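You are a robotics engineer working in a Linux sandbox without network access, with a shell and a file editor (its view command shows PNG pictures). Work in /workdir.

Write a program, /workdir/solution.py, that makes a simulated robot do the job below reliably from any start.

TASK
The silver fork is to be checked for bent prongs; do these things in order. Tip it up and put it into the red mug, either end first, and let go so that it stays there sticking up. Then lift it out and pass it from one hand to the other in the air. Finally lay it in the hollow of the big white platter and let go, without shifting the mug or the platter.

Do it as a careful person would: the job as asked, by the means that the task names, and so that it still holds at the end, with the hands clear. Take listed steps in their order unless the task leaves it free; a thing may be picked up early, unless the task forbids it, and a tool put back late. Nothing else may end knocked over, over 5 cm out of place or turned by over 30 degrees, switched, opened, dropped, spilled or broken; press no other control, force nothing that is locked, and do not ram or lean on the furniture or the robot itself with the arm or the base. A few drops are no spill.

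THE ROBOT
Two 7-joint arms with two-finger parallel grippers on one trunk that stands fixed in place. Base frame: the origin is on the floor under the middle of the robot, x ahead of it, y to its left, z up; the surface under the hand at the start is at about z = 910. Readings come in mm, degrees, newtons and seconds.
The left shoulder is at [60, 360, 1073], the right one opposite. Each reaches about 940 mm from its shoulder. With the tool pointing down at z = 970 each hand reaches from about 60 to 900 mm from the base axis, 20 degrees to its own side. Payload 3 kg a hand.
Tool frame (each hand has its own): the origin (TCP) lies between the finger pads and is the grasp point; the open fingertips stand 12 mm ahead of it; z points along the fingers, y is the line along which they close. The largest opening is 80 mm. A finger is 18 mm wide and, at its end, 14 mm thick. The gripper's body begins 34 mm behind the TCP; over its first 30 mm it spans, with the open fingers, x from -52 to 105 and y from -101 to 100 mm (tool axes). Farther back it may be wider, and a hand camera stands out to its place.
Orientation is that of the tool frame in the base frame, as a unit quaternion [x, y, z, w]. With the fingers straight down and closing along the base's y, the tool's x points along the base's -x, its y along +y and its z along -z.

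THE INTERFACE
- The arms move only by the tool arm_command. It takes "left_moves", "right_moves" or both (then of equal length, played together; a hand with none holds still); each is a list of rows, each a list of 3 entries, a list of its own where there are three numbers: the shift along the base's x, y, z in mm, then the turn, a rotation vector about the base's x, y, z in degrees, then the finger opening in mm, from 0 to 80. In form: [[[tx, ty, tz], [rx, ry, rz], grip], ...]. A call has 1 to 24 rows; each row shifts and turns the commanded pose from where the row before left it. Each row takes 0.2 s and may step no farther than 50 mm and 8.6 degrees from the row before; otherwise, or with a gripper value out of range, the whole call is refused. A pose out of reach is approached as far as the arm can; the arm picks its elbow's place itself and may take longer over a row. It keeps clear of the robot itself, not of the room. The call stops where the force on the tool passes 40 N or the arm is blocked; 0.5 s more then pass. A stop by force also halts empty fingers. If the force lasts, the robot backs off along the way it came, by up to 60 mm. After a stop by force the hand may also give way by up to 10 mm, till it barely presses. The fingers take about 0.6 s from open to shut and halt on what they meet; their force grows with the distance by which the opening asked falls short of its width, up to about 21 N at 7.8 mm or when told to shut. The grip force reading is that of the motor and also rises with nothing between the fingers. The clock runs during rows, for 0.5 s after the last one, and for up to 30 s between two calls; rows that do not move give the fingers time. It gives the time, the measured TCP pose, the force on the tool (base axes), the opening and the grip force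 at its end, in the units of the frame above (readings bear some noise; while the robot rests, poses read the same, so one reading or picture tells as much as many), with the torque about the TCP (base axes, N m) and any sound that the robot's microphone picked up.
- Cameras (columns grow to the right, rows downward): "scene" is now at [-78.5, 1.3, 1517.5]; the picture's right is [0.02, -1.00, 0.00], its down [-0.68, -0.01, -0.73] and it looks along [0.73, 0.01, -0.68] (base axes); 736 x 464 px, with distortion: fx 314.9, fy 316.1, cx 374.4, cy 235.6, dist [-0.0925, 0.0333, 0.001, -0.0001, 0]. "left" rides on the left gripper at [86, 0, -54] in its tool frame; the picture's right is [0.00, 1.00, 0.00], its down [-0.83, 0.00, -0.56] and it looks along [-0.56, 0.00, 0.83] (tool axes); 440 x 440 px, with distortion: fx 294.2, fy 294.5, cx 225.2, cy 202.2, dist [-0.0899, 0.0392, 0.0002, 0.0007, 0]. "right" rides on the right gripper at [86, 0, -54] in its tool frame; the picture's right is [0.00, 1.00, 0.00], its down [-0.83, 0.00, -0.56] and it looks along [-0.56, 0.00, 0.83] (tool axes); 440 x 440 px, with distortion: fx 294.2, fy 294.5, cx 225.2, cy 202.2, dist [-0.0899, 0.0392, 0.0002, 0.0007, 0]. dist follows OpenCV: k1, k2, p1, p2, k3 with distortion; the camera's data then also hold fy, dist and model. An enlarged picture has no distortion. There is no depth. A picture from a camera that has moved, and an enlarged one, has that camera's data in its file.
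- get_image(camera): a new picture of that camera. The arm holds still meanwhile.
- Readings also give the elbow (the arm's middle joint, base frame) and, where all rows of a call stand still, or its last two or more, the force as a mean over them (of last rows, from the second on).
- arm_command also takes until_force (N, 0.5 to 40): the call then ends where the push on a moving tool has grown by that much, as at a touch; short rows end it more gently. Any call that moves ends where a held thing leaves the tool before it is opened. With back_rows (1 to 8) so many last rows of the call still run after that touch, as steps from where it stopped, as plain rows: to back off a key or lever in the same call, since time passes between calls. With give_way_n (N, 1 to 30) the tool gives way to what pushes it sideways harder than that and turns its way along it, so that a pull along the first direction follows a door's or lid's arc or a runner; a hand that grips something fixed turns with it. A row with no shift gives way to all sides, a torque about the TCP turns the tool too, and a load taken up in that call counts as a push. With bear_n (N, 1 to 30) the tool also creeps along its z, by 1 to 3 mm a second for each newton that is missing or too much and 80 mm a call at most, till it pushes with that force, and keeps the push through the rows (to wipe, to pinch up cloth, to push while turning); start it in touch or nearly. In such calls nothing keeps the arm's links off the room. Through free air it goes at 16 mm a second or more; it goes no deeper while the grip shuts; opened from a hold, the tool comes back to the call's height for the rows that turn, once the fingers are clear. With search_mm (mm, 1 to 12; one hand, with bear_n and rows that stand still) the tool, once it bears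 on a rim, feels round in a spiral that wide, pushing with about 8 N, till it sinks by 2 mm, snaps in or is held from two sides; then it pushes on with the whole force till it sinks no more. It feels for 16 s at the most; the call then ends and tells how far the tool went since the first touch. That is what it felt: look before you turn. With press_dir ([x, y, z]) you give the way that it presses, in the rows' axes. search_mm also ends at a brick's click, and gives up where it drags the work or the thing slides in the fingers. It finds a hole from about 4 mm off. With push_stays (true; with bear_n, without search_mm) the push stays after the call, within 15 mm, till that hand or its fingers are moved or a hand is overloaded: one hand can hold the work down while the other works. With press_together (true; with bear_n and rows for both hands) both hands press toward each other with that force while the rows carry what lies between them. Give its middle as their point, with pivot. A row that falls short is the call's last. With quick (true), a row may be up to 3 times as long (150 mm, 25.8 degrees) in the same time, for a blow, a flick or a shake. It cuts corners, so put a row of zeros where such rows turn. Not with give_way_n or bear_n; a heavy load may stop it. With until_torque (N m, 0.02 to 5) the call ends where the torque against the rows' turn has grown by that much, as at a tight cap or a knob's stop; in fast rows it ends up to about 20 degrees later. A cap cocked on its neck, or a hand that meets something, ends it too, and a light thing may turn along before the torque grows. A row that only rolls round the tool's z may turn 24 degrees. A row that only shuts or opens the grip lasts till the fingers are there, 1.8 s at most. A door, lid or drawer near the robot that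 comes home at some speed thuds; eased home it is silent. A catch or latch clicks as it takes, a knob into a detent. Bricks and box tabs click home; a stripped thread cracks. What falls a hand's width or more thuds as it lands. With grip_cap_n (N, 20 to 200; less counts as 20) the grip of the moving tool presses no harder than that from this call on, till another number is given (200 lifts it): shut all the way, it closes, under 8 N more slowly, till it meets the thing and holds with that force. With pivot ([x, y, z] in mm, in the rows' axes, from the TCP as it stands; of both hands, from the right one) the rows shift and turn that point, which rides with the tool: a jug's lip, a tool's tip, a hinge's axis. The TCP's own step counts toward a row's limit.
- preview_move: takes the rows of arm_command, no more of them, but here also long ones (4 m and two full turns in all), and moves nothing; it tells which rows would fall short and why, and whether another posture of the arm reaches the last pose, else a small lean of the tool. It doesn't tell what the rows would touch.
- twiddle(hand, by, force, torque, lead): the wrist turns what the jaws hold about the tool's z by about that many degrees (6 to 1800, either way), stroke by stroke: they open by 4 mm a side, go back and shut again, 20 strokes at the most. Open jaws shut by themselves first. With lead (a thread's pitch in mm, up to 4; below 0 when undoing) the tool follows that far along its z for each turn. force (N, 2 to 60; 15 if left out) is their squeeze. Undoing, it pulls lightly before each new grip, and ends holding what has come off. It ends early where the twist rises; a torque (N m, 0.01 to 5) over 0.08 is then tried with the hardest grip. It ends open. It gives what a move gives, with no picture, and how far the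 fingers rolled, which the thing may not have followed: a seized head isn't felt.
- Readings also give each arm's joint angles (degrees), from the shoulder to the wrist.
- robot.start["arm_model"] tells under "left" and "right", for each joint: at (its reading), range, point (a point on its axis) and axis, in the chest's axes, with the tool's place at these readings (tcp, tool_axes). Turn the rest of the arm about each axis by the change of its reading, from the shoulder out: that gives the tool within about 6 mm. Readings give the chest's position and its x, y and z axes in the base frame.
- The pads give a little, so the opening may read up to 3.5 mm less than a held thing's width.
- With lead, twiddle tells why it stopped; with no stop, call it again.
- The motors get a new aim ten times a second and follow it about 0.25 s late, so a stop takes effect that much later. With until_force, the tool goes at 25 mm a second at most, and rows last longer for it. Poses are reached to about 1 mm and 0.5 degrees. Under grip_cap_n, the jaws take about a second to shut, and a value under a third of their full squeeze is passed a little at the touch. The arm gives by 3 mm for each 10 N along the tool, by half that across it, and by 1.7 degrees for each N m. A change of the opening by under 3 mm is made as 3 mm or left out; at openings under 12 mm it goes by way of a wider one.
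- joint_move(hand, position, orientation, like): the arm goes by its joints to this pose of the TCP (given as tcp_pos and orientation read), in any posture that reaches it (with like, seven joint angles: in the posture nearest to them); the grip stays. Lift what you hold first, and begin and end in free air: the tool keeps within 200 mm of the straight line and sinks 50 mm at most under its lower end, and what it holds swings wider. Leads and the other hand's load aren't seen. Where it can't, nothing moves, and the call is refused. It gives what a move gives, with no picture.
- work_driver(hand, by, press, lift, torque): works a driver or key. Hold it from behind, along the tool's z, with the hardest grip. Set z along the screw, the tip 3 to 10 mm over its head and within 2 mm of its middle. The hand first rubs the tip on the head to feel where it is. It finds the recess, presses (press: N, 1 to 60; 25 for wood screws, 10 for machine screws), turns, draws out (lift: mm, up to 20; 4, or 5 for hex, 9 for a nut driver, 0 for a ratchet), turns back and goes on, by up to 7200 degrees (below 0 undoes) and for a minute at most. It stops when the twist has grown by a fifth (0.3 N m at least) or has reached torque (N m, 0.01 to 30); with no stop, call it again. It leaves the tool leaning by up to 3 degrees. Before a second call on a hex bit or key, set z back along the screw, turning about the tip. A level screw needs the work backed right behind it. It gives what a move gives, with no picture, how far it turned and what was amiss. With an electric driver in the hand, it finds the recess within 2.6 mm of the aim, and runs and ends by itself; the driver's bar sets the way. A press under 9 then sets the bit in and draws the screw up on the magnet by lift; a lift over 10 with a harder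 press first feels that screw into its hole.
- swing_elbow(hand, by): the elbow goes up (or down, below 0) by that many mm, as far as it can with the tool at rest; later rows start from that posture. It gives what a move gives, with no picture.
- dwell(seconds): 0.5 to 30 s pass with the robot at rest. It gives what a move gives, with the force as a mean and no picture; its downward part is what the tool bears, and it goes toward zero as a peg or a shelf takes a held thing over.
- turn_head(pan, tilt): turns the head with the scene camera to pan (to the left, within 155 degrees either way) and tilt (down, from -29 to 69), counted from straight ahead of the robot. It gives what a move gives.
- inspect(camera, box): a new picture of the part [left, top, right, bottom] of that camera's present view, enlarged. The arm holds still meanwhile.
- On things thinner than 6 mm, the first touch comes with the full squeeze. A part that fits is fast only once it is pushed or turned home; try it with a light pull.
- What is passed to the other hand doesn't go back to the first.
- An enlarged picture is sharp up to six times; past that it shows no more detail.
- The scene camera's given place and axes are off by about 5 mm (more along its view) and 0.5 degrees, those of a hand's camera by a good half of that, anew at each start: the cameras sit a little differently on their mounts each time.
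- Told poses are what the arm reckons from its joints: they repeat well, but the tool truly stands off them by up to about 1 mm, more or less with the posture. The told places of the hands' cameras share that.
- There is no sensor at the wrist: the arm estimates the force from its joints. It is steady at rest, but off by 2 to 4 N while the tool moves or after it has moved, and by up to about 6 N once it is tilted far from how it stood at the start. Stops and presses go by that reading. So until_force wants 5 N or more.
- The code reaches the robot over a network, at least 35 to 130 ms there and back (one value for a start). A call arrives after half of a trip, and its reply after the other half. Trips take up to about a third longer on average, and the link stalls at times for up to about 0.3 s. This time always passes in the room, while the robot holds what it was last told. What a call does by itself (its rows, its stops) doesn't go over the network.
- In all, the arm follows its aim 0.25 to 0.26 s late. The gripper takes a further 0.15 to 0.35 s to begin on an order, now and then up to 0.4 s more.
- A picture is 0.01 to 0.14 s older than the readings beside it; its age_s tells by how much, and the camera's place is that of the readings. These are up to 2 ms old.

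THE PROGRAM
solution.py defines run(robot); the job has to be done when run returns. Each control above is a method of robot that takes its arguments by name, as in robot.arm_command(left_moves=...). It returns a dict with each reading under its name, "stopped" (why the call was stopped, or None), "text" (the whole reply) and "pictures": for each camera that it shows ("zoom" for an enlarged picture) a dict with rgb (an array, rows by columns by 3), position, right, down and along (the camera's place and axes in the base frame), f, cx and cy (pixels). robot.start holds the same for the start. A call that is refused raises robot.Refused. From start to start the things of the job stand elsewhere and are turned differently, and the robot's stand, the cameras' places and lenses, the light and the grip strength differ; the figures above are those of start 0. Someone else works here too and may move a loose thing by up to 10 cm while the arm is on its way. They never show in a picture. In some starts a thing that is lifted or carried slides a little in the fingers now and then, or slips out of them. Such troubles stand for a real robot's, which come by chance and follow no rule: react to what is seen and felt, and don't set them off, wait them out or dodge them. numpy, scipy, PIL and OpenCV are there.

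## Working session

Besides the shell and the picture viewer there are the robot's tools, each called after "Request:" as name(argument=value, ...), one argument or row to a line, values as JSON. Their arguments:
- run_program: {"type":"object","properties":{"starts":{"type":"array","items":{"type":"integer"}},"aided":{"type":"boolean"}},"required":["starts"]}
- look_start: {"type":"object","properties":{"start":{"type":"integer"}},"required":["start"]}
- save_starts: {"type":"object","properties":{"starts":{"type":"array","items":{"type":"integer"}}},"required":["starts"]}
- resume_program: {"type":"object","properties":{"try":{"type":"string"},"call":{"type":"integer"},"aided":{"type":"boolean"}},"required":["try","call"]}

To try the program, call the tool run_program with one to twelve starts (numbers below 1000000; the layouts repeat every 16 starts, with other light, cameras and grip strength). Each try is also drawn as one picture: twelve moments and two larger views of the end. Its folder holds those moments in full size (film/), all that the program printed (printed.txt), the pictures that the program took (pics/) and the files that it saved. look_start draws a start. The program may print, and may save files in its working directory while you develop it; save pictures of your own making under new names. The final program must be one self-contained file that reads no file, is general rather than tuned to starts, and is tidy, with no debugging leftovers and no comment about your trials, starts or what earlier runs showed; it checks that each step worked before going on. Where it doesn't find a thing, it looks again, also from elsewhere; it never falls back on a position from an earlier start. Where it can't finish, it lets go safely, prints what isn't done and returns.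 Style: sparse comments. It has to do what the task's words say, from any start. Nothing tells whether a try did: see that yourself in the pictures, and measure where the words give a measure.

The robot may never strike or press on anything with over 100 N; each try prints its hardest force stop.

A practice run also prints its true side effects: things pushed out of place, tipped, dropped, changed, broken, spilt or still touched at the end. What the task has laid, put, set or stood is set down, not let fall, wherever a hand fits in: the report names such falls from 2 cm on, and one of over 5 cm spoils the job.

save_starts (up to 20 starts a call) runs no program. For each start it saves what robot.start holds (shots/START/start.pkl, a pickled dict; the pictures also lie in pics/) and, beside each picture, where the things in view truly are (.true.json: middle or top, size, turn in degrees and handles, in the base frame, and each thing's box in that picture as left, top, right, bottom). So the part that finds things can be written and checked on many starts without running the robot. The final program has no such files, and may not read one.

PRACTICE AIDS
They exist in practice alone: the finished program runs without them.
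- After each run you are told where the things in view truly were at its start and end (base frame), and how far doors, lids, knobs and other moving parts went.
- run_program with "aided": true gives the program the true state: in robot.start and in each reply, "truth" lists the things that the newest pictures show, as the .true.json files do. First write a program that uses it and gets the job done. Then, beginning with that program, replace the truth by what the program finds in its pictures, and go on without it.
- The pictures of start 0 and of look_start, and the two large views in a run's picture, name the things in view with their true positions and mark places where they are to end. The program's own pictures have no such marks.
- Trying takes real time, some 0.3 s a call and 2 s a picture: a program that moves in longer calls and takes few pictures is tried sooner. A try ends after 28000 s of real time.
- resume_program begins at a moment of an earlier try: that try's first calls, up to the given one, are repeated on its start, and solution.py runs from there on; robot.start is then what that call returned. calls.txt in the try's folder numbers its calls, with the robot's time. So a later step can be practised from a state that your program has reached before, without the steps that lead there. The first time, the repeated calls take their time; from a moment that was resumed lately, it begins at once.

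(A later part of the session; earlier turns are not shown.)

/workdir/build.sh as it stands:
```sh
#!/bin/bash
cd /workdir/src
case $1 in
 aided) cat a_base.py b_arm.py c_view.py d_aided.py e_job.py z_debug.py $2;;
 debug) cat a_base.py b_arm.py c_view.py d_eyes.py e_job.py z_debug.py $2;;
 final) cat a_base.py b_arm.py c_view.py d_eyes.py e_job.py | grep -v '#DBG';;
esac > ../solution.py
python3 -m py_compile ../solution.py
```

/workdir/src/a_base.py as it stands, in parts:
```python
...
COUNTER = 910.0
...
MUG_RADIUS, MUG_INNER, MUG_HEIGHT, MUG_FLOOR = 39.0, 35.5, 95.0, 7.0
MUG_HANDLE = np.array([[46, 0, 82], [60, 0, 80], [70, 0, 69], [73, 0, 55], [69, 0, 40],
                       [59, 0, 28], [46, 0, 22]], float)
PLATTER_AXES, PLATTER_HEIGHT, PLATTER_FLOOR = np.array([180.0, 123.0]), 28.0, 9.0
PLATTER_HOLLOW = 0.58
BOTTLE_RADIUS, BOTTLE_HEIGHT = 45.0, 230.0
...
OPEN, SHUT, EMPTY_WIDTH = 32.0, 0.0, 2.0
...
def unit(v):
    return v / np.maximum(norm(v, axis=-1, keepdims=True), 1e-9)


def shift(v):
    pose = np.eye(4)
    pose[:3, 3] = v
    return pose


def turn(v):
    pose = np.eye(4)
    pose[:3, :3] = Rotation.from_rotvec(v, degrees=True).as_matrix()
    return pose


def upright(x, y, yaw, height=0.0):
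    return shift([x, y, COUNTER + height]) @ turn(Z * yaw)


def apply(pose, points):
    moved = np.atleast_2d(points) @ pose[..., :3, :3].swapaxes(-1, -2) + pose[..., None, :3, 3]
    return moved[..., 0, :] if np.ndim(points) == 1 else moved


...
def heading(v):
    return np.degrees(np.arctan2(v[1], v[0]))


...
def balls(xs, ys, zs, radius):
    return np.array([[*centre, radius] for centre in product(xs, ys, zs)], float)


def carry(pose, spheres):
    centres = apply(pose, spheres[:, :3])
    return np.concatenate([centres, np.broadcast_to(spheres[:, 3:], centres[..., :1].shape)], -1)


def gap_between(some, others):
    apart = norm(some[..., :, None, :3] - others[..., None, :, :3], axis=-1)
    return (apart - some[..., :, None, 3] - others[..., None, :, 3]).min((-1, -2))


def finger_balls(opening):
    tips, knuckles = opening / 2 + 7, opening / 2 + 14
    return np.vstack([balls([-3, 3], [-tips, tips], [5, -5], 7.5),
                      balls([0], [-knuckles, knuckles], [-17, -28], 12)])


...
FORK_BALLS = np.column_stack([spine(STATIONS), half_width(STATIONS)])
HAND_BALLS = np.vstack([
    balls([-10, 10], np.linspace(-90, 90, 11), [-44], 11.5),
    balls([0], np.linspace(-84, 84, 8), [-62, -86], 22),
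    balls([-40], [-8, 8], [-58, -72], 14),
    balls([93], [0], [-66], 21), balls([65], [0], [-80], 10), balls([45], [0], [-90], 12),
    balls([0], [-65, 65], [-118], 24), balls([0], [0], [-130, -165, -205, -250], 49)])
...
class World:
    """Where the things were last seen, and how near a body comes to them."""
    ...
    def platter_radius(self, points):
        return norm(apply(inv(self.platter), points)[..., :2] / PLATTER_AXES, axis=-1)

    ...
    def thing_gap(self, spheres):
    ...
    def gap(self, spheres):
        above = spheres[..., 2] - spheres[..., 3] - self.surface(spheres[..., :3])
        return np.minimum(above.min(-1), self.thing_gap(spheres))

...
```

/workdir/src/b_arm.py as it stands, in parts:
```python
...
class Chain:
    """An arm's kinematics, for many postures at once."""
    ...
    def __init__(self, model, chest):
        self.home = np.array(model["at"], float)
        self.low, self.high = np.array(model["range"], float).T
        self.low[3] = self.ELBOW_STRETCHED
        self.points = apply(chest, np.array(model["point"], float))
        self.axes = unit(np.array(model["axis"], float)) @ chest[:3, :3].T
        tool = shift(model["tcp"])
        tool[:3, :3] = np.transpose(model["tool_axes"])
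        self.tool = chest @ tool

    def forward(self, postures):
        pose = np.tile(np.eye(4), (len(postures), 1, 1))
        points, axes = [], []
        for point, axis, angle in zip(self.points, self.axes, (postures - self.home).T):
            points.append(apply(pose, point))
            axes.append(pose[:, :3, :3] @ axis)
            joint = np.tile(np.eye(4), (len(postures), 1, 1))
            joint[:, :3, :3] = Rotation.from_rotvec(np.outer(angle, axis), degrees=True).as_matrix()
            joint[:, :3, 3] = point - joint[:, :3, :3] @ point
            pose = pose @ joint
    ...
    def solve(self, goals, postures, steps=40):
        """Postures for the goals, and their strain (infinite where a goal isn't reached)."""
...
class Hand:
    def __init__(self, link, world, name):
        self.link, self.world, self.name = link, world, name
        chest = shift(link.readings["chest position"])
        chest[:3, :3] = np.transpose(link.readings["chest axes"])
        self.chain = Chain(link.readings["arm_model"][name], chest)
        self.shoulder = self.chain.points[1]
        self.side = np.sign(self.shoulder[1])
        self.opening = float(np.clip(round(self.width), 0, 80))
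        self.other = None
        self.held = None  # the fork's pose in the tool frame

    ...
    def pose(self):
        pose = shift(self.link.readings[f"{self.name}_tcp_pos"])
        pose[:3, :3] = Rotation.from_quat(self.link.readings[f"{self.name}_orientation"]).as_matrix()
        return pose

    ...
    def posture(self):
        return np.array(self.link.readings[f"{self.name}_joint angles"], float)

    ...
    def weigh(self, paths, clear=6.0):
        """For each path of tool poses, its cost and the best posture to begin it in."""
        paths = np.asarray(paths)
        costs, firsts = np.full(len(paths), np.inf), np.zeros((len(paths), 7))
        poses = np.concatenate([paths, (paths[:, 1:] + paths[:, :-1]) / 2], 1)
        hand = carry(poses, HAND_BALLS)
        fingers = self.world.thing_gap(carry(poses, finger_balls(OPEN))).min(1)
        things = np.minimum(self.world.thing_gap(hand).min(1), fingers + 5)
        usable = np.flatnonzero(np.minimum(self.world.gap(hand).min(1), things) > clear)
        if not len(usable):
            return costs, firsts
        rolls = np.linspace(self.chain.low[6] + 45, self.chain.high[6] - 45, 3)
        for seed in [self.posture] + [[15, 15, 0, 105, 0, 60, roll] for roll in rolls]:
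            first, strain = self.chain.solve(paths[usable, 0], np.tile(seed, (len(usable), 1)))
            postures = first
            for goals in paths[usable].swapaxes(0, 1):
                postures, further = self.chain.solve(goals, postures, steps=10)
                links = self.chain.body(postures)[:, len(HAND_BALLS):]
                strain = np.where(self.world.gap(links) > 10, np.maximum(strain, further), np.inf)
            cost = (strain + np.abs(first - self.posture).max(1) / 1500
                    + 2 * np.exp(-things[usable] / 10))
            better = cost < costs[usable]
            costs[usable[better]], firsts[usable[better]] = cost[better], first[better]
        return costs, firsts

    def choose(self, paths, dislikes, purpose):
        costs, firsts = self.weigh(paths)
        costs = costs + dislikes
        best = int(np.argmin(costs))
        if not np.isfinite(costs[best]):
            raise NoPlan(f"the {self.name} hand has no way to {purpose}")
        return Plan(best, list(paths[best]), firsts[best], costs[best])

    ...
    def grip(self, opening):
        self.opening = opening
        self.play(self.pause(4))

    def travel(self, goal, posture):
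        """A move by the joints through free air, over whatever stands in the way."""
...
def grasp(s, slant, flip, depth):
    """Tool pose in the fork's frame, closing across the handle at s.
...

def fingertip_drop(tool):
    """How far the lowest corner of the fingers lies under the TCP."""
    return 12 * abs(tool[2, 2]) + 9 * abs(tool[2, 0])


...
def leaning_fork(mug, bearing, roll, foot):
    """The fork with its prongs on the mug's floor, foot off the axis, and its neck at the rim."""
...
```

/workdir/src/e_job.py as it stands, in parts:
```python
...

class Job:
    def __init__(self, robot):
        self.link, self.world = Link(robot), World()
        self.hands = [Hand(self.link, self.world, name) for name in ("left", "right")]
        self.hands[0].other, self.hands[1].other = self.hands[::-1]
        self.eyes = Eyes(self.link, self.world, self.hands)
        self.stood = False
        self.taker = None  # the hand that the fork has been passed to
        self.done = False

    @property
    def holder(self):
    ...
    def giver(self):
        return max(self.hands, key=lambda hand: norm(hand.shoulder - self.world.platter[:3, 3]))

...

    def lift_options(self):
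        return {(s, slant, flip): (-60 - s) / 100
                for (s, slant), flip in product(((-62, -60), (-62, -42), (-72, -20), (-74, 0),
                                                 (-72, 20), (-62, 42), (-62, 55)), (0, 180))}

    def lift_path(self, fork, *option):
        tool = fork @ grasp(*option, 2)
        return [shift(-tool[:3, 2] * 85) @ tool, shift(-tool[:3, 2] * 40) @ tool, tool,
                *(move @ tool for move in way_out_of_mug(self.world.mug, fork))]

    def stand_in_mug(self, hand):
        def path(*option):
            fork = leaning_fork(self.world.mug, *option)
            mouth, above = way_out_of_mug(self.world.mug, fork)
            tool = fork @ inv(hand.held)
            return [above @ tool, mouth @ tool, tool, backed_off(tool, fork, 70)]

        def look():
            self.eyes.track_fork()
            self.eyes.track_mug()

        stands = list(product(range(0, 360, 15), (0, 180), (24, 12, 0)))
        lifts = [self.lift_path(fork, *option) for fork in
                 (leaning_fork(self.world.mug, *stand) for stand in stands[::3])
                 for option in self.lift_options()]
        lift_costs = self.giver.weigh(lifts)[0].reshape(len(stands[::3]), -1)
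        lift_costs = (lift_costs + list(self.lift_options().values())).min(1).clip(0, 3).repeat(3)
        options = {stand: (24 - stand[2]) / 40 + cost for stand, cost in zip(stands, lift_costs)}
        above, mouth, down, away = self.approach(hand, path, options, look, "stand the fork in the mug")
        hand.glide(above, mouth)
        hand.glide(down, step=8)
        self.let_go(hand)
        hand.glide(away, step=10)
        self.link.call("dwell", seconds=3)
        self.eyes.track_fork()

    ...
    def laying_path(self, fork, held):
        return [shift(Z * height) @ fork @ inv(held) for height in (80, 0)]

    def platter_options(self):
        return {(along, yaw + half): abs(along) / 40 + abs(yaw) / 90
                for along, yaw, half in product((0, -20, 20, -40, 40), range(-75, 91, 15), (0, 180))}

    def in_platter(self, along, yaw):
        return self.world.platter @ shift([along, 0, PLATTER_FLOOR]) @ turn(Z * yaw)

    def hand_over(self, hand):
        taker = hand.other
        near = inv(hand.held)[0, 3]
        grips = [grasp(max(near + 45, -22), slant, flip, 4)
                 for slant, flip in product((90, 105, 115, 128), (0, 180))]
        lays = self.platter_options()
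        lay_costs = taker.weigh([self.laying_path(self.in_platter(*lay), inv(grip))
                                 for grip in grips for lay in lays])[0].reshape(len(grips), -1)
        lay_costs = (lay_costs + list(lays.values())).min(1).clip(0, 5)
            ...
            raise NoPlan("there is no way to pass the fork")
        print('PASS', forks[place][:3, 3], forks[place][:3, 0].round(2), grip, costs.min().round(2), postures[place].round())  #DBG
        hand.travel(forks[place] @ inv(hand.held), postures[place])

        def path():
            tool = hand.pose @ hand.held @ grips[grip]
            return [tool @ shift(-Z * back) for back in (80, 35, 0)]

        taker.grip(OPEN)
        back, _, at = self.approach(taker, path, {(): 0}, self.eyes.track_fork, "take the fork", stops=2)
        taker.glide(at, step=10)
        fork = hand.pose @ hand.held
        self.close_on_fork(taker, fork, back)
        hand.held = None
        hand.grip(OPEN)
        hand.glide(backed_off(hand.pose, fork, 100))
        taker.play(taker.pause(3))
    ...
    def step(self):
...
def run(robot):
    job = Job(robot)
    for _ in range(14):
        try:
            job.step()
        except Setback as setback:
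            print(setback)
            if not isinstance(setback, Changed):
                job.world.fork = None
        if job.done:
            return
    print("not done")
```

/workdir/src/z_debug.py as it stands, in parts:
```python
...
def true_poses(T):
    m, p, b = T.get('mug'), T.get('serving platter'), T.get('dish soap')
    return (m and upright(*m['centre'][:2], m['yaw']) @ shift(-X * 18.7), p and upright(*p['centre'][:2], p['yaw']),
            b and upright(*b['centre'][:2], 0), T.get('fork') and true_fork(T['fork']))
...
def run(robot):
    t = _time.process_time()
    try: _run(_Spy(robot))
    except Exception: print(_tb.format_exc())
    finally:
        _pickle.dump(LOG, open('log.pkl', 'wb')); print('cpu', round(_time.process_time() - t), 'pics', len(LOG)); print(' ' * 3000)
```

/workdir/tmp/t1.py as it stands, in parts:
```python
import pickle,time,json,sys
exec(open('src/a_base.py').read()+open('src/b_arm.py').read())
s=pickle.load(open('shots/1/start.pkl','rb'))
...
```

View /workdir/tmp/a.png

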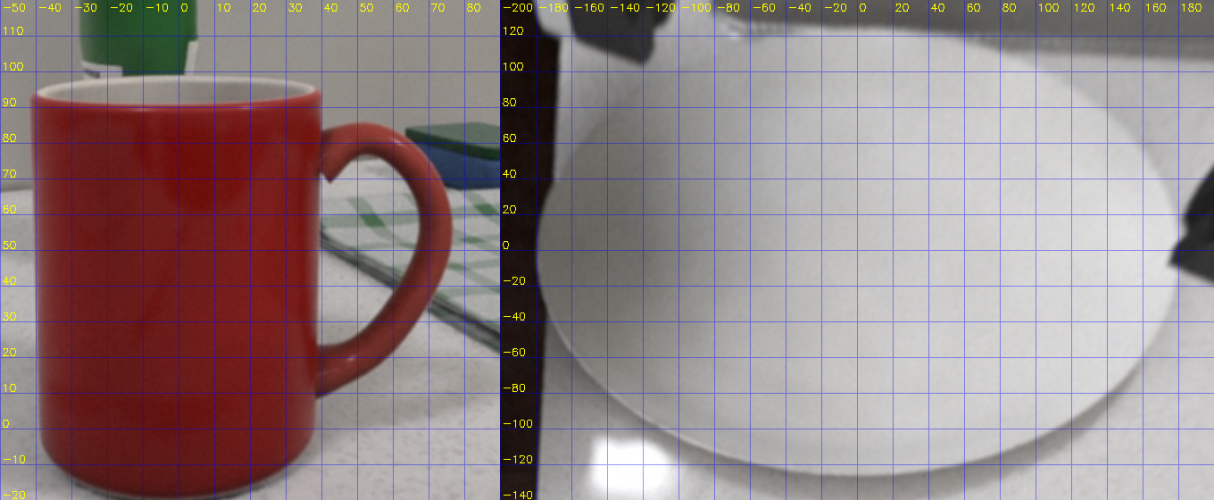

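```bash
cd /workdir; python3 - <<'EOF'
import re
p='src/a_base.py'; s=open(p).read()
s=s.replace("""[[46, 0, 82], [60, 0, 80], [70, 0, 69], [73, 0, 55], [69, 0, 40],
                       [59, 0, 28], [46, 0, 22]]""","""[[45, 0, 78], [57, 0, 80], [68, 0, 70], [72, 0, 54], [68, 0, 38],
                       [58, 0, 25], [46, 0, 18]]""")
s=s.replace("28.0, 9.0\nPLATTER_HOLLOW = 0.58","28.0, 7.0\nPLATTER_HOLLOW = 0.63")
open(p,'w').write(s)

p='src/b_arm.py'; s=open(p).read()
s=s.replace("""        self.tool = chest @ tool

""","""        self.tool = chest @ tool

    def may_reach(self, goals):
        \"\"\"A quick test: can the wrist, circling the tool's axis, come near enough to the shoulder?\"\"\"
        shoulder, elbow, wrist = self.points[[1, 3, 4]]
        reach = norm(elbow - shoulder) + norm(wrist - elbow)
        wrist, shoulder = apply(inv(self.tool), wrist), apply(inv(goals), shoulder)
        aside = norm(shoulder[..., :2], axis=-1) - norm(wrist[:2])
        return np.hypot(aside, shoulder[..., 2] - wrist[2]) < reach - 5

""")
s=s.replace("""        usable = np.flatnonzero(np.minimum(self.world.gap(hand).min(1), things) > clear)
""","""        usable = np.flatnonzero((np.minimum(self.world.gap(hand).min(1), things) > clear)
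                                & self.chain.may_reach(paths).all(1))
""")
s=s.replace("""def fingertip_drop(tool):""","""def grasps(places, slants, depth):
    \"\"\"Those of the grasps that keep the hand's body off the fork, by their parameters.\"\"\"
    every = {option: grasp(*option, depth) for option in product(places, slants, (0, 180))}
    return {option: tool for option, tool in every.items()
            if gap_between(carry(tool, HAND_BALLS), FORK_BALLS) > 4}


def grasp_gaps(tool, others):
    \"\"\"How far a hand on the fork stays from a second one that comes in to each of other grasps.\"\"\"
    body = np.vstack([HAND_BALLS, finger_balls(10), finger_balls(OPEN)])
    return np.min([gap_between(carry(others @ shift(-Z * back), body), carry(tool, body))
                   for back in (0, 30)], 0)


def fingertip_drop(tool):""")
open(p,'w').write(s)

p='src/e_job.py'; s=open(p).read()
a=s.index("    def lift_options(self):"); b=s.index("    def lift_path(")
s=s[:a]+'''    def take_costs(self, taker):
        """For each grasp of the receiving hand, the cost of laying the fork in the platter from it."""
        key = taker.name, *(self.world.platter[:2, 3] // 15)
        if key not in self.known_costs:
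            lays = self.platter_options()
            paths = [self.laying_path(fork, inv(tool)) for fork in
                     (self.in_platter(*lay) for lay in lays) for tool in TAKE_GRASPS.values()]
            costs = taker.weigh(paths)[0].reshape(len(lays), -1).T + list(lays.values())
            self.known_costs[key] = (costs.min(1).clip(0, 6)
                                     + [abs(s + 30) / 100 for s, _, _ in TAKE_GRASPS])
        return self.known_costs[key]

    def pass_costs(self, giver, tool):
        """The same, given the grasp of the hand that holds the fork."""
        gaps = grasp_gaps(tool, np.array(list(TAKE_GRASPS.values())))
        return np.where(gaps > 9, self.take_costs(giver.other) + 3 * np.exp(-gaps / 10), np.inf)

    def lift_options(self):
        return {option: min(self.pass_costs(self.giver, tool).min(), 8) + abs(option[0] + 55) / 100
                for option, tool in LIFT_GRASPS.items()}

'''+s[b:]
s=s.replace("tool = fork @ grasp(*option, 2)","tool = fork @ LIFT_GRASPS[option]")
a=s.index("        stands = list(product"); b=s.index("        above, mouth, down, away")
s=s[:a]+'''        stands = list(product(range(0, 360, 15), (0, 180), (24, 12, 0)))
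        lifts = dict(sorted(self.lift_options().items(), key=lambda item: item[1])[:30])
        paths = [self.lift_path(fork, *lift) for fork in
                 (leaning_fork(self.world.mug, *stand) for stand in stands[::3]) for lift in lifts]
        costs = self.giver.weigh(paths)[0].reshape(-1, len(lifts)) + list(lifts.values())
        options = {stand: (24 - stand[2]) / 40 + cost
                   for stand, cost in zip(stands, costs.min(1).clip(0, 10).repeat(3))}
'''+s[b:]
a=s.index("    def hand_over(self, hand):"); b=s.index("        taker.grip(OPEN)")
s=s[:a]+'''    def meeting(self, giver):
        """Where the giver holds the fork out, and which grasp the other hand takes it by."""
        taker, give = giver.other, inv(giver.held)
        spots = self.world.spots
        spot_costs = (norm(spots[:, :2] - [600, -20 * taker.side], axis=1) / 400
                      + 2 * np.exp(-norm(spots[:, :2] - self.world.mug[:2, 3], axis=1) / 80))
        pass_costs = self.pass_costs(giver, give)
        forks, takes, costs = [], [], []
        for index in np.argsort(pass_costs)[:4]:
            take = list(TAKE_GRASPS.values())[index]
            toward = unit(give[:3, 2] - take[:3, 2])
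            level = turn(Y * np.degrees(np.arctan2(toward[2], toward[0])))
            for spot, yaw, dip, roll in product(np.argsort(spot_costs)[:10:3], (70, 90, 110),
                                                (-20, 0, 20), (-30, 0, 30, 150, 180, 210)):
                fork = (shift(spots[spot]) @ turn(Z * yaw * taker.side) @ turn(Y * dip)
                        @ turn(X * roll) @ level)
                forks.append(shift(Z * (110 + 90 * abs(fork[2, 0]))) @ fork)
                takes.append(take)
                costs.append(pass_costs[index] + spot_costs[spot] + 0.2 * abs(fork[2, 1]))
        forks, takes = np.array(forks), np.array(takes)
        costs += taker.weigh(np.stack([forks @ takes @ shift(-Z * 80), forks @ takes], 1))[0]
        plan = giver.choose((forks @ give)[:, None], costs, "hold the fork out")
        print('PASS', forks[plan.index][:3, 3].round(), forks[plan.index][:3, 0].round(2), [k for k, v in TAKE_GRASPS.items() if (v == takes[plan.index]).all()], plan.cost.round(2), plan.posture.round(), grasp_gaps(give, takes[plan.index]))  #DBG
        return plan, takes[plan.index]

    def hand_over(self, hand):
        def path():
            tool = hand.pose @ hand.held @ take
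            return [tool @ shift(-Z * back) for back in (80, 35, 0)]

        taker = hand.other
        plan, take = self.meeting(hand)
        hand.travel(plan.poses[0], plan.posture)
'''+s[b:]
s=s.replace("        self.done = False\n","        self.done = False\n        self.known_costs = {}\n")
s=s.replace("""class Job:
""","""LIFT_GRASPS = grasps((-74, -62, -48, -34), (-110, -90, -65, -42, -20, 0, 20, 42, 60, 80, 100), 2)
TAKE_GRASPS = grasps((-72, -56, -40, -24, -8), (52, 62, 76, 90, 104, 116, 128), 4)


class Job:
""")
s=s.replace("product((0, -20, 20, -40, 40), range(-75, 91, 15), (0, 180))","product((0, -18, 18, -36, 36), (0, -20, 20, -45, 45, 90), (0, 180))")
open(p,'w').write(s)
EOF
cat > fake.py <<'EOF'
"""Kinematic stand-in robot, to check the planner offline."""
import pickle,json,sys,time,io,contextlib
exec(''.join(open(f'/workdir/src/{n}.py').read() for n in('a_base','b_arm','c_view','e_job')))
np.set_printoptions(suppress=True,linewidth=200)
class Fake:
    class Refused(Exception):pass
    def __init__(s,i):
        s.start=pickle.load(open(f'/workdir/shots/{i}/start.pkl','rb')); s.st={k:v for k,v in s.start.items()}
        s.ch={h:Chain(s.start['arm_model'][h],shift(s.start['chest position'])) for h in('left','right')}
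        T={}
        for c in('scene','left','right'):
            for t in json.load(open(f'/workdir/shots/{i}/pics/000_{c}.true.json'))['things']:
                if 'centre' in t:T[t['name']]=t
        f=lambda n:upright(*T[n]['centre'][:2],T[n]['yaw'])
        s.fork,s.mug,s.platter=f('fork'),f('mug')@shift(-X*18.7),f('serving platter'); s.n=0
    def set(s,h,P,q):
        q,c=s.ch[h].solve(P[None],np.array([q],float),15); P=s.ch[h].forward(q)[0][0]
        s.st[h+'_tcp_pos']=P[:3,3].tolist(); s.st[h+'_orientation']=Rotation.from_matrix(P[:3,:3]).as_quat(); s.st[h+'_joint angles']=q[0]
    def joint_move(s,hand,position,orientation,like):
        P=shift(position);P[:3,:3]=Rotation.from_quat(orientation).as_matrix(); s.set(hand,P,like); s.n+=1; return s.st
    def arm_command(s,until_force=None,**k):
        (h,rows),=k.items();h=h[:-6]
        P=shift(s.st[h+'_tcp_pos']);P[:3,:3]=Rotation.from_quat(s.st[h+'_orientation']).as_matrix()
        for d,w,g in rows: P[:3,3]+=d;P[:3,:3]=turn(w)[:3,:3]@P[:3,:3]
        s.set(h,P,s.st[h+'_joint angles']); s.st[h+'_width']=max(g,8); return s.st
    def dwell(s,seconds):return s.st
class Eyes:
    def __init__(s,link,world,hands): s.r=link.robot;s.w=world
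    def __getattr__(s,n): return lambda *a,**k:True
    def survey(s,*a):
        s.w.mug,s.w.platter,s.w.fork=s.r.mug,s.r.platter,s.r.fork
        P=balls(range(640,800,20),range(-300,250,20),[COUNTER],0)
        s.w.spots=P[:,:3]; s.w.room=np.minimum(s.w.thing_gap(P[:,None]),P[:,0]-520); return True
def trial(r):
    job=Job(r); t=time.time(); out=io.StringIO()
    with contextlib.redirect_stdout(out):
        for k in range(12):
            try: job.step()
            except Setback as e: print('SETBACK',e); break
            if job.done:break
    return job.done,round(time.time()-t),r.n,out.getvalue()
if __name__=='__main__':
    for i in map(int,sys.argv[1:]):
        r=Fake(i%16); rng=np.random.default_rng(i)
        while i>=16:
            r=Fake(i%16); n=rng.choice(['fork','mug','platter']); d=unit(rng.normal(size=3)*(X+Y))*rng.uniform(50,100)
            setattr(r,n,shift(d)@getattr(r,n)); r.fork=r.fork@turn(Z*rng.uniform(0,360))
            w=World();w.mug,w.platter=r.mug,r.platter; fb=carry(r.fork,FORK_BALLS)
            if w.thing_gap(fb)>10 and w.platter_radius(fb[:,:3]).min()>1.1 and w.platter_radius(r.mug[:3,3])>1.5 and r.platter[0,3]<990: break
        ok,t,n,o=trial(r); import re
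        print(i,'OK' if ok else f'FAIL fork {r.fork[:2,3].round()} {heading(r.fork[:,0]):.0f} mug {r.mug[:2,3].round()} pl {r.platter[:2,3].round()}',t,n,re.sub(r'\[[-\d. ]{22,}\]|PLAN | the fork( in the \w+| out)?|PLAN left take.*\n','',o).replace('\n','|'),flush=True)
EOF
export OMP_NUM_THREADS=1; python3 fake.py 0 1 2 3 4 5 6 7 > tmp/o1 2>&1 & python3 fake.py 8 9 10 11 12 13 14 15 > tmp/o2 2>&1; wait; cat tmp/o1 tmp/o2 | cut -c1-300
```

```text
0 OK 22 20 right pick up (-42, 75, 0) 1.0 |right stand (165, 0, 12) 1.37 |right lift (-74, 0, 0) 0.74 |PASS [ 640. -160. 1091.] [-0.21  0.58 -0.79] [(-24, 76, 180)] 1.18  27.4342675942059|left take () 0.07 |left lay (0, 0) 0.21 |
1 OK 19 26 right pick up (-42, 55, 180) 0.17 |right stand (240, 0, 24) 3.15 |right lift (-74, 0, 180) 2.69 |PASS [ 640.    0. 1059.] [ 0.    0.9  -0.44] [(-8, 128, 0)] 2.97  40.97255973819156|left take () 0.18 |left lay (36, -20) 2.22 |
2 OK 22 21 right pick up (-42, 55, 180) 0.25 |right stand (255, 0, 24) 1.17 |right lift (-74, -20, 180) 0.73 |PASS [ 640.    0. 1080.] [-0.25  0.7  -0.67] [(-24, 76, 180)] 0.85  28.280529812674395|left take () 0.04 |left lay (0, 0) 0.21 |
Traceback (most recent call last):
  File "/workdir/fake.py", line 44, in <module>
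    r=Fake(i%16); rng=np.random.default_rng(i)
  File "/workdir/fake.py", line 15, in __init__
    s.fork,s.mug,s.platter=f('fork'),f('mug')@shift(-X*18.7),f('serving platter'); s.n=0
                                     ~^^^^^^^
  File "/workdir/fake.py", line 14, in <lambda>
    f=lambda n:upright(*T[n]['centre'][:2],T[n]['yaw'])
                        ~^^^
KeyError: 'mug'
8 OK 23 20 right pick up (-42, 55, 180) 1.07 |right stand (240, 0, 24) 1.15 |right lift (-74, 0, 180) 0.77 |PASS [ 640.    0. 1048.] [-0.33  0.89 -0.31] [(-24, 104, 180)] 0.91  25.999142775844078|left take () 0.05 |left lay (0, 180) 0.21 |
9 OK 26 20 right pick up (-42, 55, 180) 0.83 |right stand (270, 0, 24) 0.95 |right lift (-74, 0, 180) 0.63 |PASS [ 640.  100. 1058.] [-0.31  0.85 -0.42] [(-8, 90, 180)] 1.12  43.1306748032948|left take () 0.04 |left lay (0, 0) 0.11 |
10 OK 22 20 right pick up (-42, 55, 180) 0.06 |right stand (120, 180, 24) 1.17 |right lift (-74, 0, 180) 1.02 |PASS [ 640.   20. 1059.] [ 0.    0.9  -0.44] [(-8, 128, 0)] 1.43  40.97255973819192|left take () 0.18 |left lay (0, 180) 0.42 |
11 OK 24 21 right pick up (-42, 55, 180) 0.18 |right stand (255, 0, 24) 1.32 |right lift (-74, -42, 180) 0.91 |PASS [ 640.   20. 1106.] [ 0.    0.29 -0.96] [(-8, 76, 0)] 1.27  35.33502401062654|left take () 0.17 |left lay (0, 180) 0.32 |
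Traceback (most recent call last):
  File "/workdir/fake.py", line 44, in <module>
    r=Fake(i%16); rng=np.random.default_rng(i)
  File "/workdir/fake.py", line 15, in __init__
    s.fork,s.mug,s.platter=f('fork'),f('mug')@shift(-X*18.7),f('serving platter'); s.n=0
                                     ~^^^^^^^
  File "/workdir/fake.py", line 14, in <lambda>
    f=lambda n:upright(*T[n]['centre'][:2],T[n]['yaw'])
                        ~^^^
KeyError: 'mug'
```

```bash
cd /workdir; python3 - <<'EOF'
s=open('fake.py').read()
s=s.replace("if 'centre' in t:T[t['name']]=t","if 'top' in t: T['m']=dict(t,centre=t['top'])\n                else:T[t['name']]=t").replace("f('mug')@shift(-X*18.7)","f('m')")
open('fake.py','w').write(s)
EOF
cat > tmp/t2.py <<'EOF'
import sys;sys.path.insert(0,'.')
from fake import *
for i in (1,12):
  j=Job(Fake(i)); j.eyes.survey()
  c=j.take_costs(j.hands[0]); print(i,[(k,round(float(v),2)) for k,v in zip(TAKE_GRASPS,c) if v<5])
  print([(k,round(float(v),2)) for k,v in sorted(j.lift_options().items(),key=lambda a:a[1])[:30]])
for t in [(-72,52,180),(-56,52,180),(-40,52,180),(-24,52,180)]:
  print(t,[(k,int(g)) for k,v in LIFT_GRASPS.items() if (g:=grasp_gaps(v,TAKE_GRASPS[t]))>5])
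EOF
python3 tmp/t2.py
```

```text
1 [((-72, 52, 180), 2.06), ((-72, 62, 0), 2.11), ((-72, 62, 180), 1.58), ((-72, 76, 0), 2.32), ((-72, 76, 180), 2.45), ((-56, 52, 180), 1.36), ((-56, 62, 0), 2.41), ((-56, 62, 180), 1.71), ((-40, 52, 180), 1.19), ((-40, 62, 180), 1.81), ((-24, 52, 180), 1.5), ((-24, 62, 180), 2.07), ((-8, 52, 180), 2.03), ((-8, 128, 0), 2.4)]
[((-62, -110, 180), 2.39), ((-62, -42, 0), 2.43), ((-62, -42, 180), 2.43), ((-34, -90, 0), 2.45), ((-34, -90, 180), 2.45), ((-62, -90, 0), 2.48), ((-62, -90, 180), 2.48), ((-62, -65, 0), 2.5), ((-62, -65, 180), 2.5), ((-74, -20, 0), 2.52), ((-34, -110, 180), 2.53), ((-74, -110, 180), 2.55), ((-74, -42, 0), 2.57), ((-74, -42, 180), 2.57), ((-74, -20, 180), 2.59), ((-74, -90, 0), 2.63), ((-74, -90, 180), 2.63), ((-74, -65, 0), 2.64), ((-74, -65, 180), 2.64), ((-74, 0, 0), 2.64), ((-74, 0, 180), 2.64), ((-74, 20, 0), 2.64), ((-62, 42, 0), 2.66), ((-74, 42, 0), 2.67), ((-48, -110, 180), 2.79), ((-48, -42, 0), 2.85), ((-48, -42, 180), 2.85), ((-48, -90, 0), 2.88), ((-48, -90, 180), 2.88), ((-34, -65, 0), 2.9)]
12 [((-72, 62, 0), 2.05), ((-72, 62, 180), 1.9), ((-72, 76, 0), 2.95), ((-72, 76, 180), 3.22), ((-56, 52, 180), 2.38), ((-56, 62, 0), 2.41), ((-56, 62, 180), 2.11), ((-40, 52, 180), 1.74), ((-40, 62, 180), 2.27), ((-24, 52, 180), 1.94), ((-8, 52, 180), 2.43)]
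[((-34, -90, 0), 2.77), ((-34, -90, 180), 2.77), ((-62, -110, 180), 2.82), ((-34, -110, 180), 2.85), ((-62, -42, 0), 2.86), ((-62, -42, 180), 2.86), ((-62, -90, 0), 2.91), ((-62, -90, 180), 2.91), ((-62, -65, 0), 2.94), ((-62, -65, 180), 2.94), ((-74, -20, 0), 2.95), ((-74, -42, 0), 3.0), ((-74, -42, 180), 3.0), ((-74, -110, 180), 3.1), ((-74, -20, 180), 3.13), ((-74, -65, 0), 3.13), ((-74, -65, 180), 3.13), ((-74, -90, 0), 3.18), ((-74, -90, 180), 3.18), ((-48, -110, 180), 3.2), ((-34, -65, 0), 3.22), ((-34, -65, 180), 3.22), ((-48, -42, 0), 3.25), ((-48, -42, 180), 3.25), ((-48, -90, 0), 3.28), ((-48, -90, 180), 3.28), ((-48, -65, 0), 3.31), ((-48, -65, 180), 3.31), ((-74, 0, 0), 6.44), ((-74, 0, 180), 6.45)]
(-72, 52, 180) [((-34, -110, 180), 13), ((-34, -90, 0), 14), ((-34, -90, 180), 14), ((-34, -65, 0), 10), ((-34, -65, 180), 9)]
(-56, 52, 180) []
(-40, 52, 180) [((-74, -110, 180), 9), ((-74, -90, 0), 8), ((-74, -90, 180), 8), ((-74, -65, 0), 8), ((-74, -65, 180), 8), ((-74, -42, 0), 9), ((-74, -42, 180), 9), ((-74, -20, 0), 8)]
(-24, 52, 180) [((-74, -110, 180), 11), ((-74, -90, 0), 10), ((-74, -90, 180), 10), ((-74, -65, 0), 10), ((-74, -65, 180), 10), ((-74, -42, 0), 12), ((-74, -42, 180), 12), ((-74, -20, 0), 12), ((-74, -20, 180), 10), ((-62, -110, 180), 13), ((-62, -90, 0), 11), ((-62, -90, 180), 11), ((-62, -65, 0), 11), ((-62, -65, 180), 11), ((-62, -42, 0), 12), ((-62, -42, 180), 12)]
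```

```bash
cd /workdir; sed -i 's/for _ in range(14):/for _ in range(11):/' src/e_job.py; sed -i "s/print(' ' \* 3000)/print(' ' * 1500)/" src/z_debug.py; ./build.sh aided; cat > summ.sh <<'EOF'
#!/bin/bash
for d in "$@"; do echo "== $d"; grep -vE '^ +(sees|[0-9]+ (joint|arm_c))|^ *$' $d/printed.txt | awk '!/fork moved/ || $3>3' | cut -c1-170 | uniq; grep -E '^ +[0-9]+ (joint|arm_c).*(stopped|sound|heard)' $d/printed.txt | grep -v 'changed by as much' | sed 's/\[[-0-9, ]*\] F/F/' | cut -c1-260; done
EOF
chmod +x summ.sh
```

```text
(no output)
```

Request:
run_program(
  starts=[0,1,3,8,10,12],
  aided=true,
)

```text
start 0: the program ran to its end; ended at 148 s after 115 calls; force stops 0; side effects: none; picture: runs/006_start0/film.png
truly, at the start (base frame, mm): fork middle [866.0, -143.0, 921.0], turned -8.0 degrees; mug top [735.0, -7.0, 917.0], turned -61.0 degrees; serving platter middle [820.0, 186.0, 924.0], turned 0.0 degrees; mug middle [744.0, -23.0, 957.0], turned -61.0 degrees; tea towel middle [828.0, -443.0, 913.0], its own corners [[661.0, -329.0, 911.0], [663.0, -334.0, 913.0], [670.0, -333.0, 914.0], [674.0, -333.0, 916.0]], 27% lying open; top sink unit drawer middle [774.0, -302.0, 786.0], slid to 0.0 (shut 0.0, open 475.0)
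truly, at the end (base frame, mm): fork middle [820.0, 186.0, 927.0], turned -1.0 degrees; mug top [735.0, -7.0, 917.0], turned -61.0 degrees; serving platter middle [820.0, 186.0, 924.0], turned 0.0 degrees
truly, parts that move: top sink unit drawer slides from 0 (shut) to 475 (open) mm: 0 at the start, 0 to 0 on the way, 0 at the end; second sink unit drawer slides from 0 (shut) to 475 (open) mm: 0 at the start, 0 to 0 on the way, 0 at the end; tap lever turns from 0 (shut) to 40 (open) degrees: 0 at the start, 0 to 0 on the way, 0 at the end; tap spout turns from 0 (shut) to 60 (open) degrees: 0 at the start, 0 to 0 on the way, 0 at the end
-1.5] w 7.7 | fork [820.0, 186.0, 943.0] 0.0 6 
   108 arm_c left t 139.7 [796.8, 185.6, 932.9] [9, 40, 6, 83, -13, 47, -159] F [0.6, 2.0, -1.3] w 7.7 | fork [820.0, 185.0, 928.0] 0.0 6 stopped in row 15 (left hand): the force on the tool changed by as much as was asked; the commanded pose now l
   109 arm_c left t 141.6 [796.8, 185.6, 932.9] [9, 40, 6, 83, -13, 47, -159] F [0.7, 2.0, -1.6] w 31.7 | fork [820.0, 186.0, 927.0] -1.0 0 
   110 arm_c left t 143.4 [795.8, 185.6, 1012.9] [9, 35, 8, 80, -12, 56, -160] F [0.0, 1.5, -1.3] w 31.7 | fork [820.0, 186.0, 927.0] -1.0 0 
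   sees scene 0.93
   sees right 1.0
   sees left 0.93
   fork moved 1.7 in fork frame [-0.6  0.3 -0.3] [ 0.2  0.2 -0.8]
   114 joint left t 146.0 [661.9, 253.1, 1165.6] [6, 2, 3, 106, 5, 60, -108] F [1.6, 1.3, -0.9] w 31.7 | fork [820.0, 186.0, 927.0] -1.0 0 
   115 joint left t 148.1 [492.7, 292.0, 1225.5] [0, -32, 2, 133, 21, 64, -56] F [-0.5, 1.0, -1.9] w 31.7 | fork [820.0, 186.0, 927.0] -1.0 0 
cpu 26 pics 59

start 1: the program ran to its end; ended at 117 s after 100 calls; force stops 0; side effects: none; picture: runs/006_start1/film.png
truly, at the start (base frame, mm): fork middle [622.0, -107.0, 921.0], turned 104.0 degrees; mug top [824.0, -162.0, 917.0], turned 112.0 degrees; serving platter middle [964.0, 137.0, 924.0], turned -170.0 degrees; mug middle [817.0, -145.0, 957.0], turned 112.0 degrees; tea towel middle [878.0, -393.0, 913.0], its own corners [[711.0, -279.0, 911.0], [713.0, -284.0, 913.0], [720.0, -283.0, 914.0], [724.0, -283.0, 916.0]], 27% lying open
truly, at the end (base frame, mm): fork middle [929.0, 130.0, 929.0], turned -10.0 degrees; mug top [824.0, -162.0, 917.0], turned 112.0 degrees; serving platter middle [964.0, 137.0, 924.0], turned -170.0 degrees; mug middle [817.0, -145.0, 957.0], turned 112.0 degrees
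truly, parts that move: top sink unit drawer slides from 0 (shut) to 475 (open) mm: 0 at the start, 0 to 0 on the way, 0 at the end; second sink unit drawer slides from 0 (shut) to 475 (open) mm: 0 at the start, 0 to 0 on the way, 0 at the end
 7.9 | fork [928.0, 131.0, 943.0] -10.0 5 
   93 arm_c left t 108.6 [904.4, 134.9, 934.6] [16, 68, -2, 38, -1, 53, -174] F [0.7, 1.3, 0.1] w 7.9 | fork [929.0, 131.0, 930.0] -10.0 5 stopped in row 12 (left hand): the force on the tool changed by as much as was asked; the commanded pose now l
   94 arm_c left t 110.4 [904.4, 134.9, 934.6] [16, 68, -2, 38, -1, 53, -174] F [1.0, 1.2, -0.2] w 31.9 | fork [929.0, 130.0, 929.0] -10.0 2 
   95 arm_c left t 112.1 [902.1, 135.1, 1012.1] [16, 66, -1, 29, -1, 63, -174] F [0.1, 0.7, -2.1] w 31.9 | fork [929.0, 130.0, 929.0] -10.0 2 
   sees scene 1.0
   sees right 1.0
   sees left 1.0
   fork moved 5.4 in fork frame [ 0.2 -0.6 -1.3] [ 0.6 -2.4  0.1]
   99 joint left t 114.9 [761.7, 231.6, 1211.4] [13, 17, -6, 81, 11, 63, -115] F [-0.6, -0.1, -1.9] w 31.9 | fork [929.0, 130.0, 929.0] -10.0 2 
   100 joint left t 117.1 [493.0, 291.4, 1225.3] [3, -32, 0, 133, 20, 64, -55] F [0.6, 0.1, 0.0] w 31.9 | fork [929.0, 130.0, 929.0] -10.0 2 
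cpu 18 pics 53

start 3: the program ran to its end; ended at 9 s after 11 calls; force stops 0; side effects: none; picture: runs/006_start3/film.png
truly, at the start (base frame, mm): fork middle [712.0, -149.0, 921.0], turned -93.0 degrees; mug top [952.0, -97.0, 917.0], turned 104.0 degrees; serving platter middle [742.0, 151.0, 924.0], turned 176.0 degrees; tea towel middle [878.0, -393.0, 913.0], its own corners [[711.0, -279.0, 911.0], [713.0, -284.0, 913.0], [720.0, -283.0, 914.0], [724.0, -283.0, 916.0]], 27% lying open
truly, at the end (base frame, mm): fork middle [712.0, -149.0, 921.0], turned -93.0 degrees; mug top [952.0, -97.0, 917.0], turned 104.0 degrees; serving platter middle [742.0, 151.0, 924.0], turned 176.0 degrees
   1 joint left t 2.0 [487.1, 210.2, 1226.2] [13, -25, 2, 123, 10, 73, -13] F [-1.0, -0.1, -3.0] w 79.9 | fork [712.0, -149.0, 921.0] -93.0 0 
   2 joint left t 3.7 [492.9, 291.7, 1225.6] [8, -32, -5, 133, 17, 63, -53] F [1.1, 0.1, -2.0] w 79.9 | fork [712.0, -149.0, 921.0] -93.0 0 
   4 joint right t 6.5 [493.0, -291.8, 1225.7] [8, -32, -5, 133, 17, 64, -53] F [1.9, -0.7, -0.1] w 79.9 | fork [712.0, -149.0, 921.0] -93.0 0 
Traceback (most recent call last):
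  File "solution.py", line 923, in run
    try: _run(_Spy(robot))
         ~~~~^^^^^^^^^^^^^
  File "solution.py", line 858, in run
    job.step()
    ~~~~~~~~^^
  File "solution.py", line 831, in step
    if self.world.fork_in_mug():
       ~~~~~~~~~~~~~~~~~~~~~~^^
  File "solution.py", line 161, in fork_in_mug
    return (norm(low[:2] - self.mug[:2, 3]) < MUG_RADIUS + 5 and low[2] < COUNTER + 35
                           ~~~~~~~~^^^^^^^
TypeError: 'NoneType' object is not subscriptable

cpu 1 pics 10

start 8: the program ran to its end; ended at 125 s after 107 calls; force stops 0; side effects: none; picture: runs/006_start8/film.png
truly, at the start (base frame, mm): fork middle [813.0, -12.0, 921.0], turned -4.0 degrees; mug top [832.0, -159.0, 917.0], turned 88.0 degrees; serving platter middle [807.0, 157.0, 924.0], turned 0.0 degrees; mug middle [833.0, -141.0, 957.0], turned 88.0 degrees; tea towel middle [828.0, -393.0, 913.0], its own corners [[661.0, -279.0, 911.0], [663.0, -284.0, 913.0], [670.0, -283.0, 914.0], [674.0, -283.0, 916.0]], 27% lying open
truly, at the end (base frame, mm): fork middle [807.0, 157.0, 927.0], turned 0.0 degrees; mug top [832.0, -159.0, 917.0], turned 88.0 degrees; serving platter middle [807.0, 157.0, 924.0], turned 0.0 degrees
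truly, parts that move: top sink unit drawer slides from 0 (shut) to 475 (open) mm: 0 at the start, 0 to 0 on the way, 0 at the end; second sink unit drawer slides from 0 (shut) to 475 (open) mm: 0 at the start, 0 to 0 on the way, 0 at the end
1, 0.2] w 7.2 | fork [807.0, 157.0, 943.0] 0.0 0 
   100 arm_c left t 117.5 [784.3, 157.4, 932.3] [10, 38, 7, 88, -12, 41, -156] F [2.1, -1.0, 1.0] w 7.2 | fork [807.0, 157.0, 927.0] 0.0 0 stopped in row 15 (left hand): the force on the tool changed by as much as was asked; the commanded pose now l
   101 arm_c left t 119.0 [784.3, 157.4, 932.2] [10, 38, 7, 88, -12, 41, -156] F [1.8, -0.9, 0.6] w 32.2 | fork [807.0, 157.0, 927.0] 0.0 0 
   102 arm_c left t 120.7 [783.9, 157.3, 1012.6] [9, 32, 9, 85, -11, 49, -158] F [-0.5, 0.8, -1.7] w 32.2 | fork [807.0, 157.0, 927.0] 0.0 0 
   sees scene 0.93
   sees right 1.0
   sees left 0.93
   fork moved 0.5 in fork frame [ 0.2  0.1 -0.4] [ 0.  -0.  -0.1]
   106 joint left t 123.2 [657.0, 243.6, 1161.3] [6, 0, 4, 109, 5, 57, -107] F [0.9, 0.5, -1.9] w 32.2 | fork [807.0, 157.0, 927.0] 0.0 0 
   107 joint left t 125.1 [492.8, 291.6, 1225.5] [0, -32, 2, 133, 21, 65, -56] F [1.7, 1.2, -1.1] w 32.2 | fork [807.0, 157.0, 927.0] 0.0 0 
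cpu 25 pics 57

start 10: the program ran to its end; ended at 137 s after 120 calls; force stops 0; side effects: none; picture: runs/006_start10/film.png
truly, at the start (base frame, mm): fork middle [580.0, -84.0, 921.0], turned -83.0 degrees; mug top [687.0, -178.0, 917.0], turned 20.0 degrees; serving platter middle [830.0, 123.0, 924.0], turned -77.0 degrees; mug middle [704.0, -172.0, 957.0], turned 20.0 degrees
truly, at the end (base frame, mm): fork middle [829.0, 123.0, 927.0], turned 103.0 degrees; mug top [687.0, -178.0, 917.0], turned 20.0 degrees; serving platter middle [830.0, 123.0, 924.0], turned -77.0 degrees; mug middle [704.0, -172.0, 957.0], turned 20.0 degrees
truly, parts that move: top sink unit drawer slides from 0 (shut) to 475 (open) mm: 0 at the start, 0 to 0 on the way, 0 at the end; second sink unit drawer slides from 0 (shut) to 475 (open) mm: 0 at the start, 0 to 0 on the way, 0 at the end; tap lever turns from 0 (shut) to 40 (open) degrees: 0 at the start, 0 to 0 on the way, 0 at the end
 6.6 | fork [830.0, 123.0, 943.0] 103.0 6 
   113 arm_c left t 128.2 [831.0, 115.5, 933.3] [12, 50, -1, 70, 57, 54, 80] F [0.5, -1.2, 0.7] w 6.8 | fork [829.0, 123.0, 928.0] 103.0 4 stopped in row 15 (left hand): the force on the tool changed by as much as was asked; the commanded pose now l
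   114 arm_c left t 130.0 [831.0, 115.5, 933.3] [12, 50, -1, 70, 57, 54, 80] F [0.2, -1.0, -0.3] w 31.9 | fork [829.0, 123.0, 927.0] 103.0 0 
   115 arm_c left t 131.7 [830.4, 115.0, 1013.9] [12, 44, -2, 69, 54, 58, 86] F [-1.8, 0.2, 1.7] w 31.9 | fork [829.0, 123.0, 927.0] 103.0 0 
   sees scene 1.0
   sees right 1.0
   sees left 0.85
   fork moved 1.2 in fork frame [-0.2  0.9 -0.6] [-0.1 -0.1  0.1]
   119 joint left t 134.6 [689.2, 205.6, 1182.0] [8, 6, -2, 101, 35, 60, 17] F [0.5, -1.5, 0.0] w 31.9 | fork [829.0, 123.0, 927.0] 103.0 0 
   120 joint left t 137.0 [492.9, 291.3, 1225.1] [10, -32, -6, 133, 16, 63, -52] F [-0.4, -1.6, 1.2] w 31.9 | fork [829.0, 123.0, 927.0] 103.0 0 
cpu 24 pics 66

start 12: the program ran to its end; ended at 132 s after 116 calls; force stops 0; side effects: none; picture: runs/006_start12/film.png
truly, at the start (base frame, mm): fork middle [638.0, -255.0, 921.0], turned -9.0 degrees; mug top [838.0, -245.0, 917.0], turned -39.0 degrees; serving platter middle [959.0, 93.0, 924.0], turned 19.0 degrees
truly, at the end (base frame, mm): fork middle [942.0, 87.0, 928.0], turned -1.0 degrees; mug top [838.0, -245.0, 917.0], turned -39.0 degrees; serving platter middle [959.0, 93.0, 924.0], turned 19.0 degrees; mug middle [852.0, -256.0, 957.0], turned -39.0 degrees
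truly, parts that move: top sink unit drawer slides from 0 (shut) to 475 (open) mm: 0 at the start, 0 to 0 on the way, 0 at the end; second sink unit drawer slides from 0 (shut) to 475 (open) mm: 0 at the start, 0 to 0 on the way, 0 at the end; tap lever turns from 0 (shut) to 40 (open) degrees: 0 at the start, 0 to 0 on the way, 0 at the end; tap spout turns from 0 (shut) to 60 (open) degrees: 0 at the start, 0 to 0 on the way, 0 at the end
 in row 14 (left hand): the force on the tool changed by as much as was asked; the commanded pose now l
   103 arm_c left t 119.9 [918.9, 87.5, 933.7] [23, 72, -10, 36, -8, 41, -155] F [0.5, 0.0, 1.0] w 31.8 | fork [942.0, 87.0, 928.0] -1.0 1 
   104 arm_c left t 121.3 [917.7, 87.4, 993.0] [22, 73, -10, 25, -6, 52, -158] F [1.9, -0.1, 0.3] w 31.8 | fork [942.0, 87.0, 928.0] -1.0 1 
the left hand fell short: None
   105 joint left t 123.8 [791.9, 241.3, 1204.6] [12, 20, -4, 79, 6, 58, -106] F [1.5, -0.5, 0.1] w 31.8 | fork [942.0, 87.0, 928.0] -1.0 1 
   106 joint left t 126.1 [492.6, 291.9, 1225.3] [4, -32, -2, 133, 19, 64, -54] F [1.5, 0.2, 2.4] w 31.8 | fork [942.0, 87.0, 928.0] -1.0 1 
   107 arm_c left t 128.1 [493.1, 291.8, 1225.7] [4, -32, -2, 133, 19, 64, -54] F [1.4, 0.5, 1.5] w 79.6 | fork [942.0, 87.0, 928.0] -1.0 1 
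   109 arm_c right t 130.5 [493.0, -291.8, 1225.6] [8, -32, -4, 133, 17, 64, -53] F [-1.4, -0.1, 1.8] w 80.0 | fork [942.0, 87.0, 928.0] -1.0 1 
cpu 19 pics 62
```

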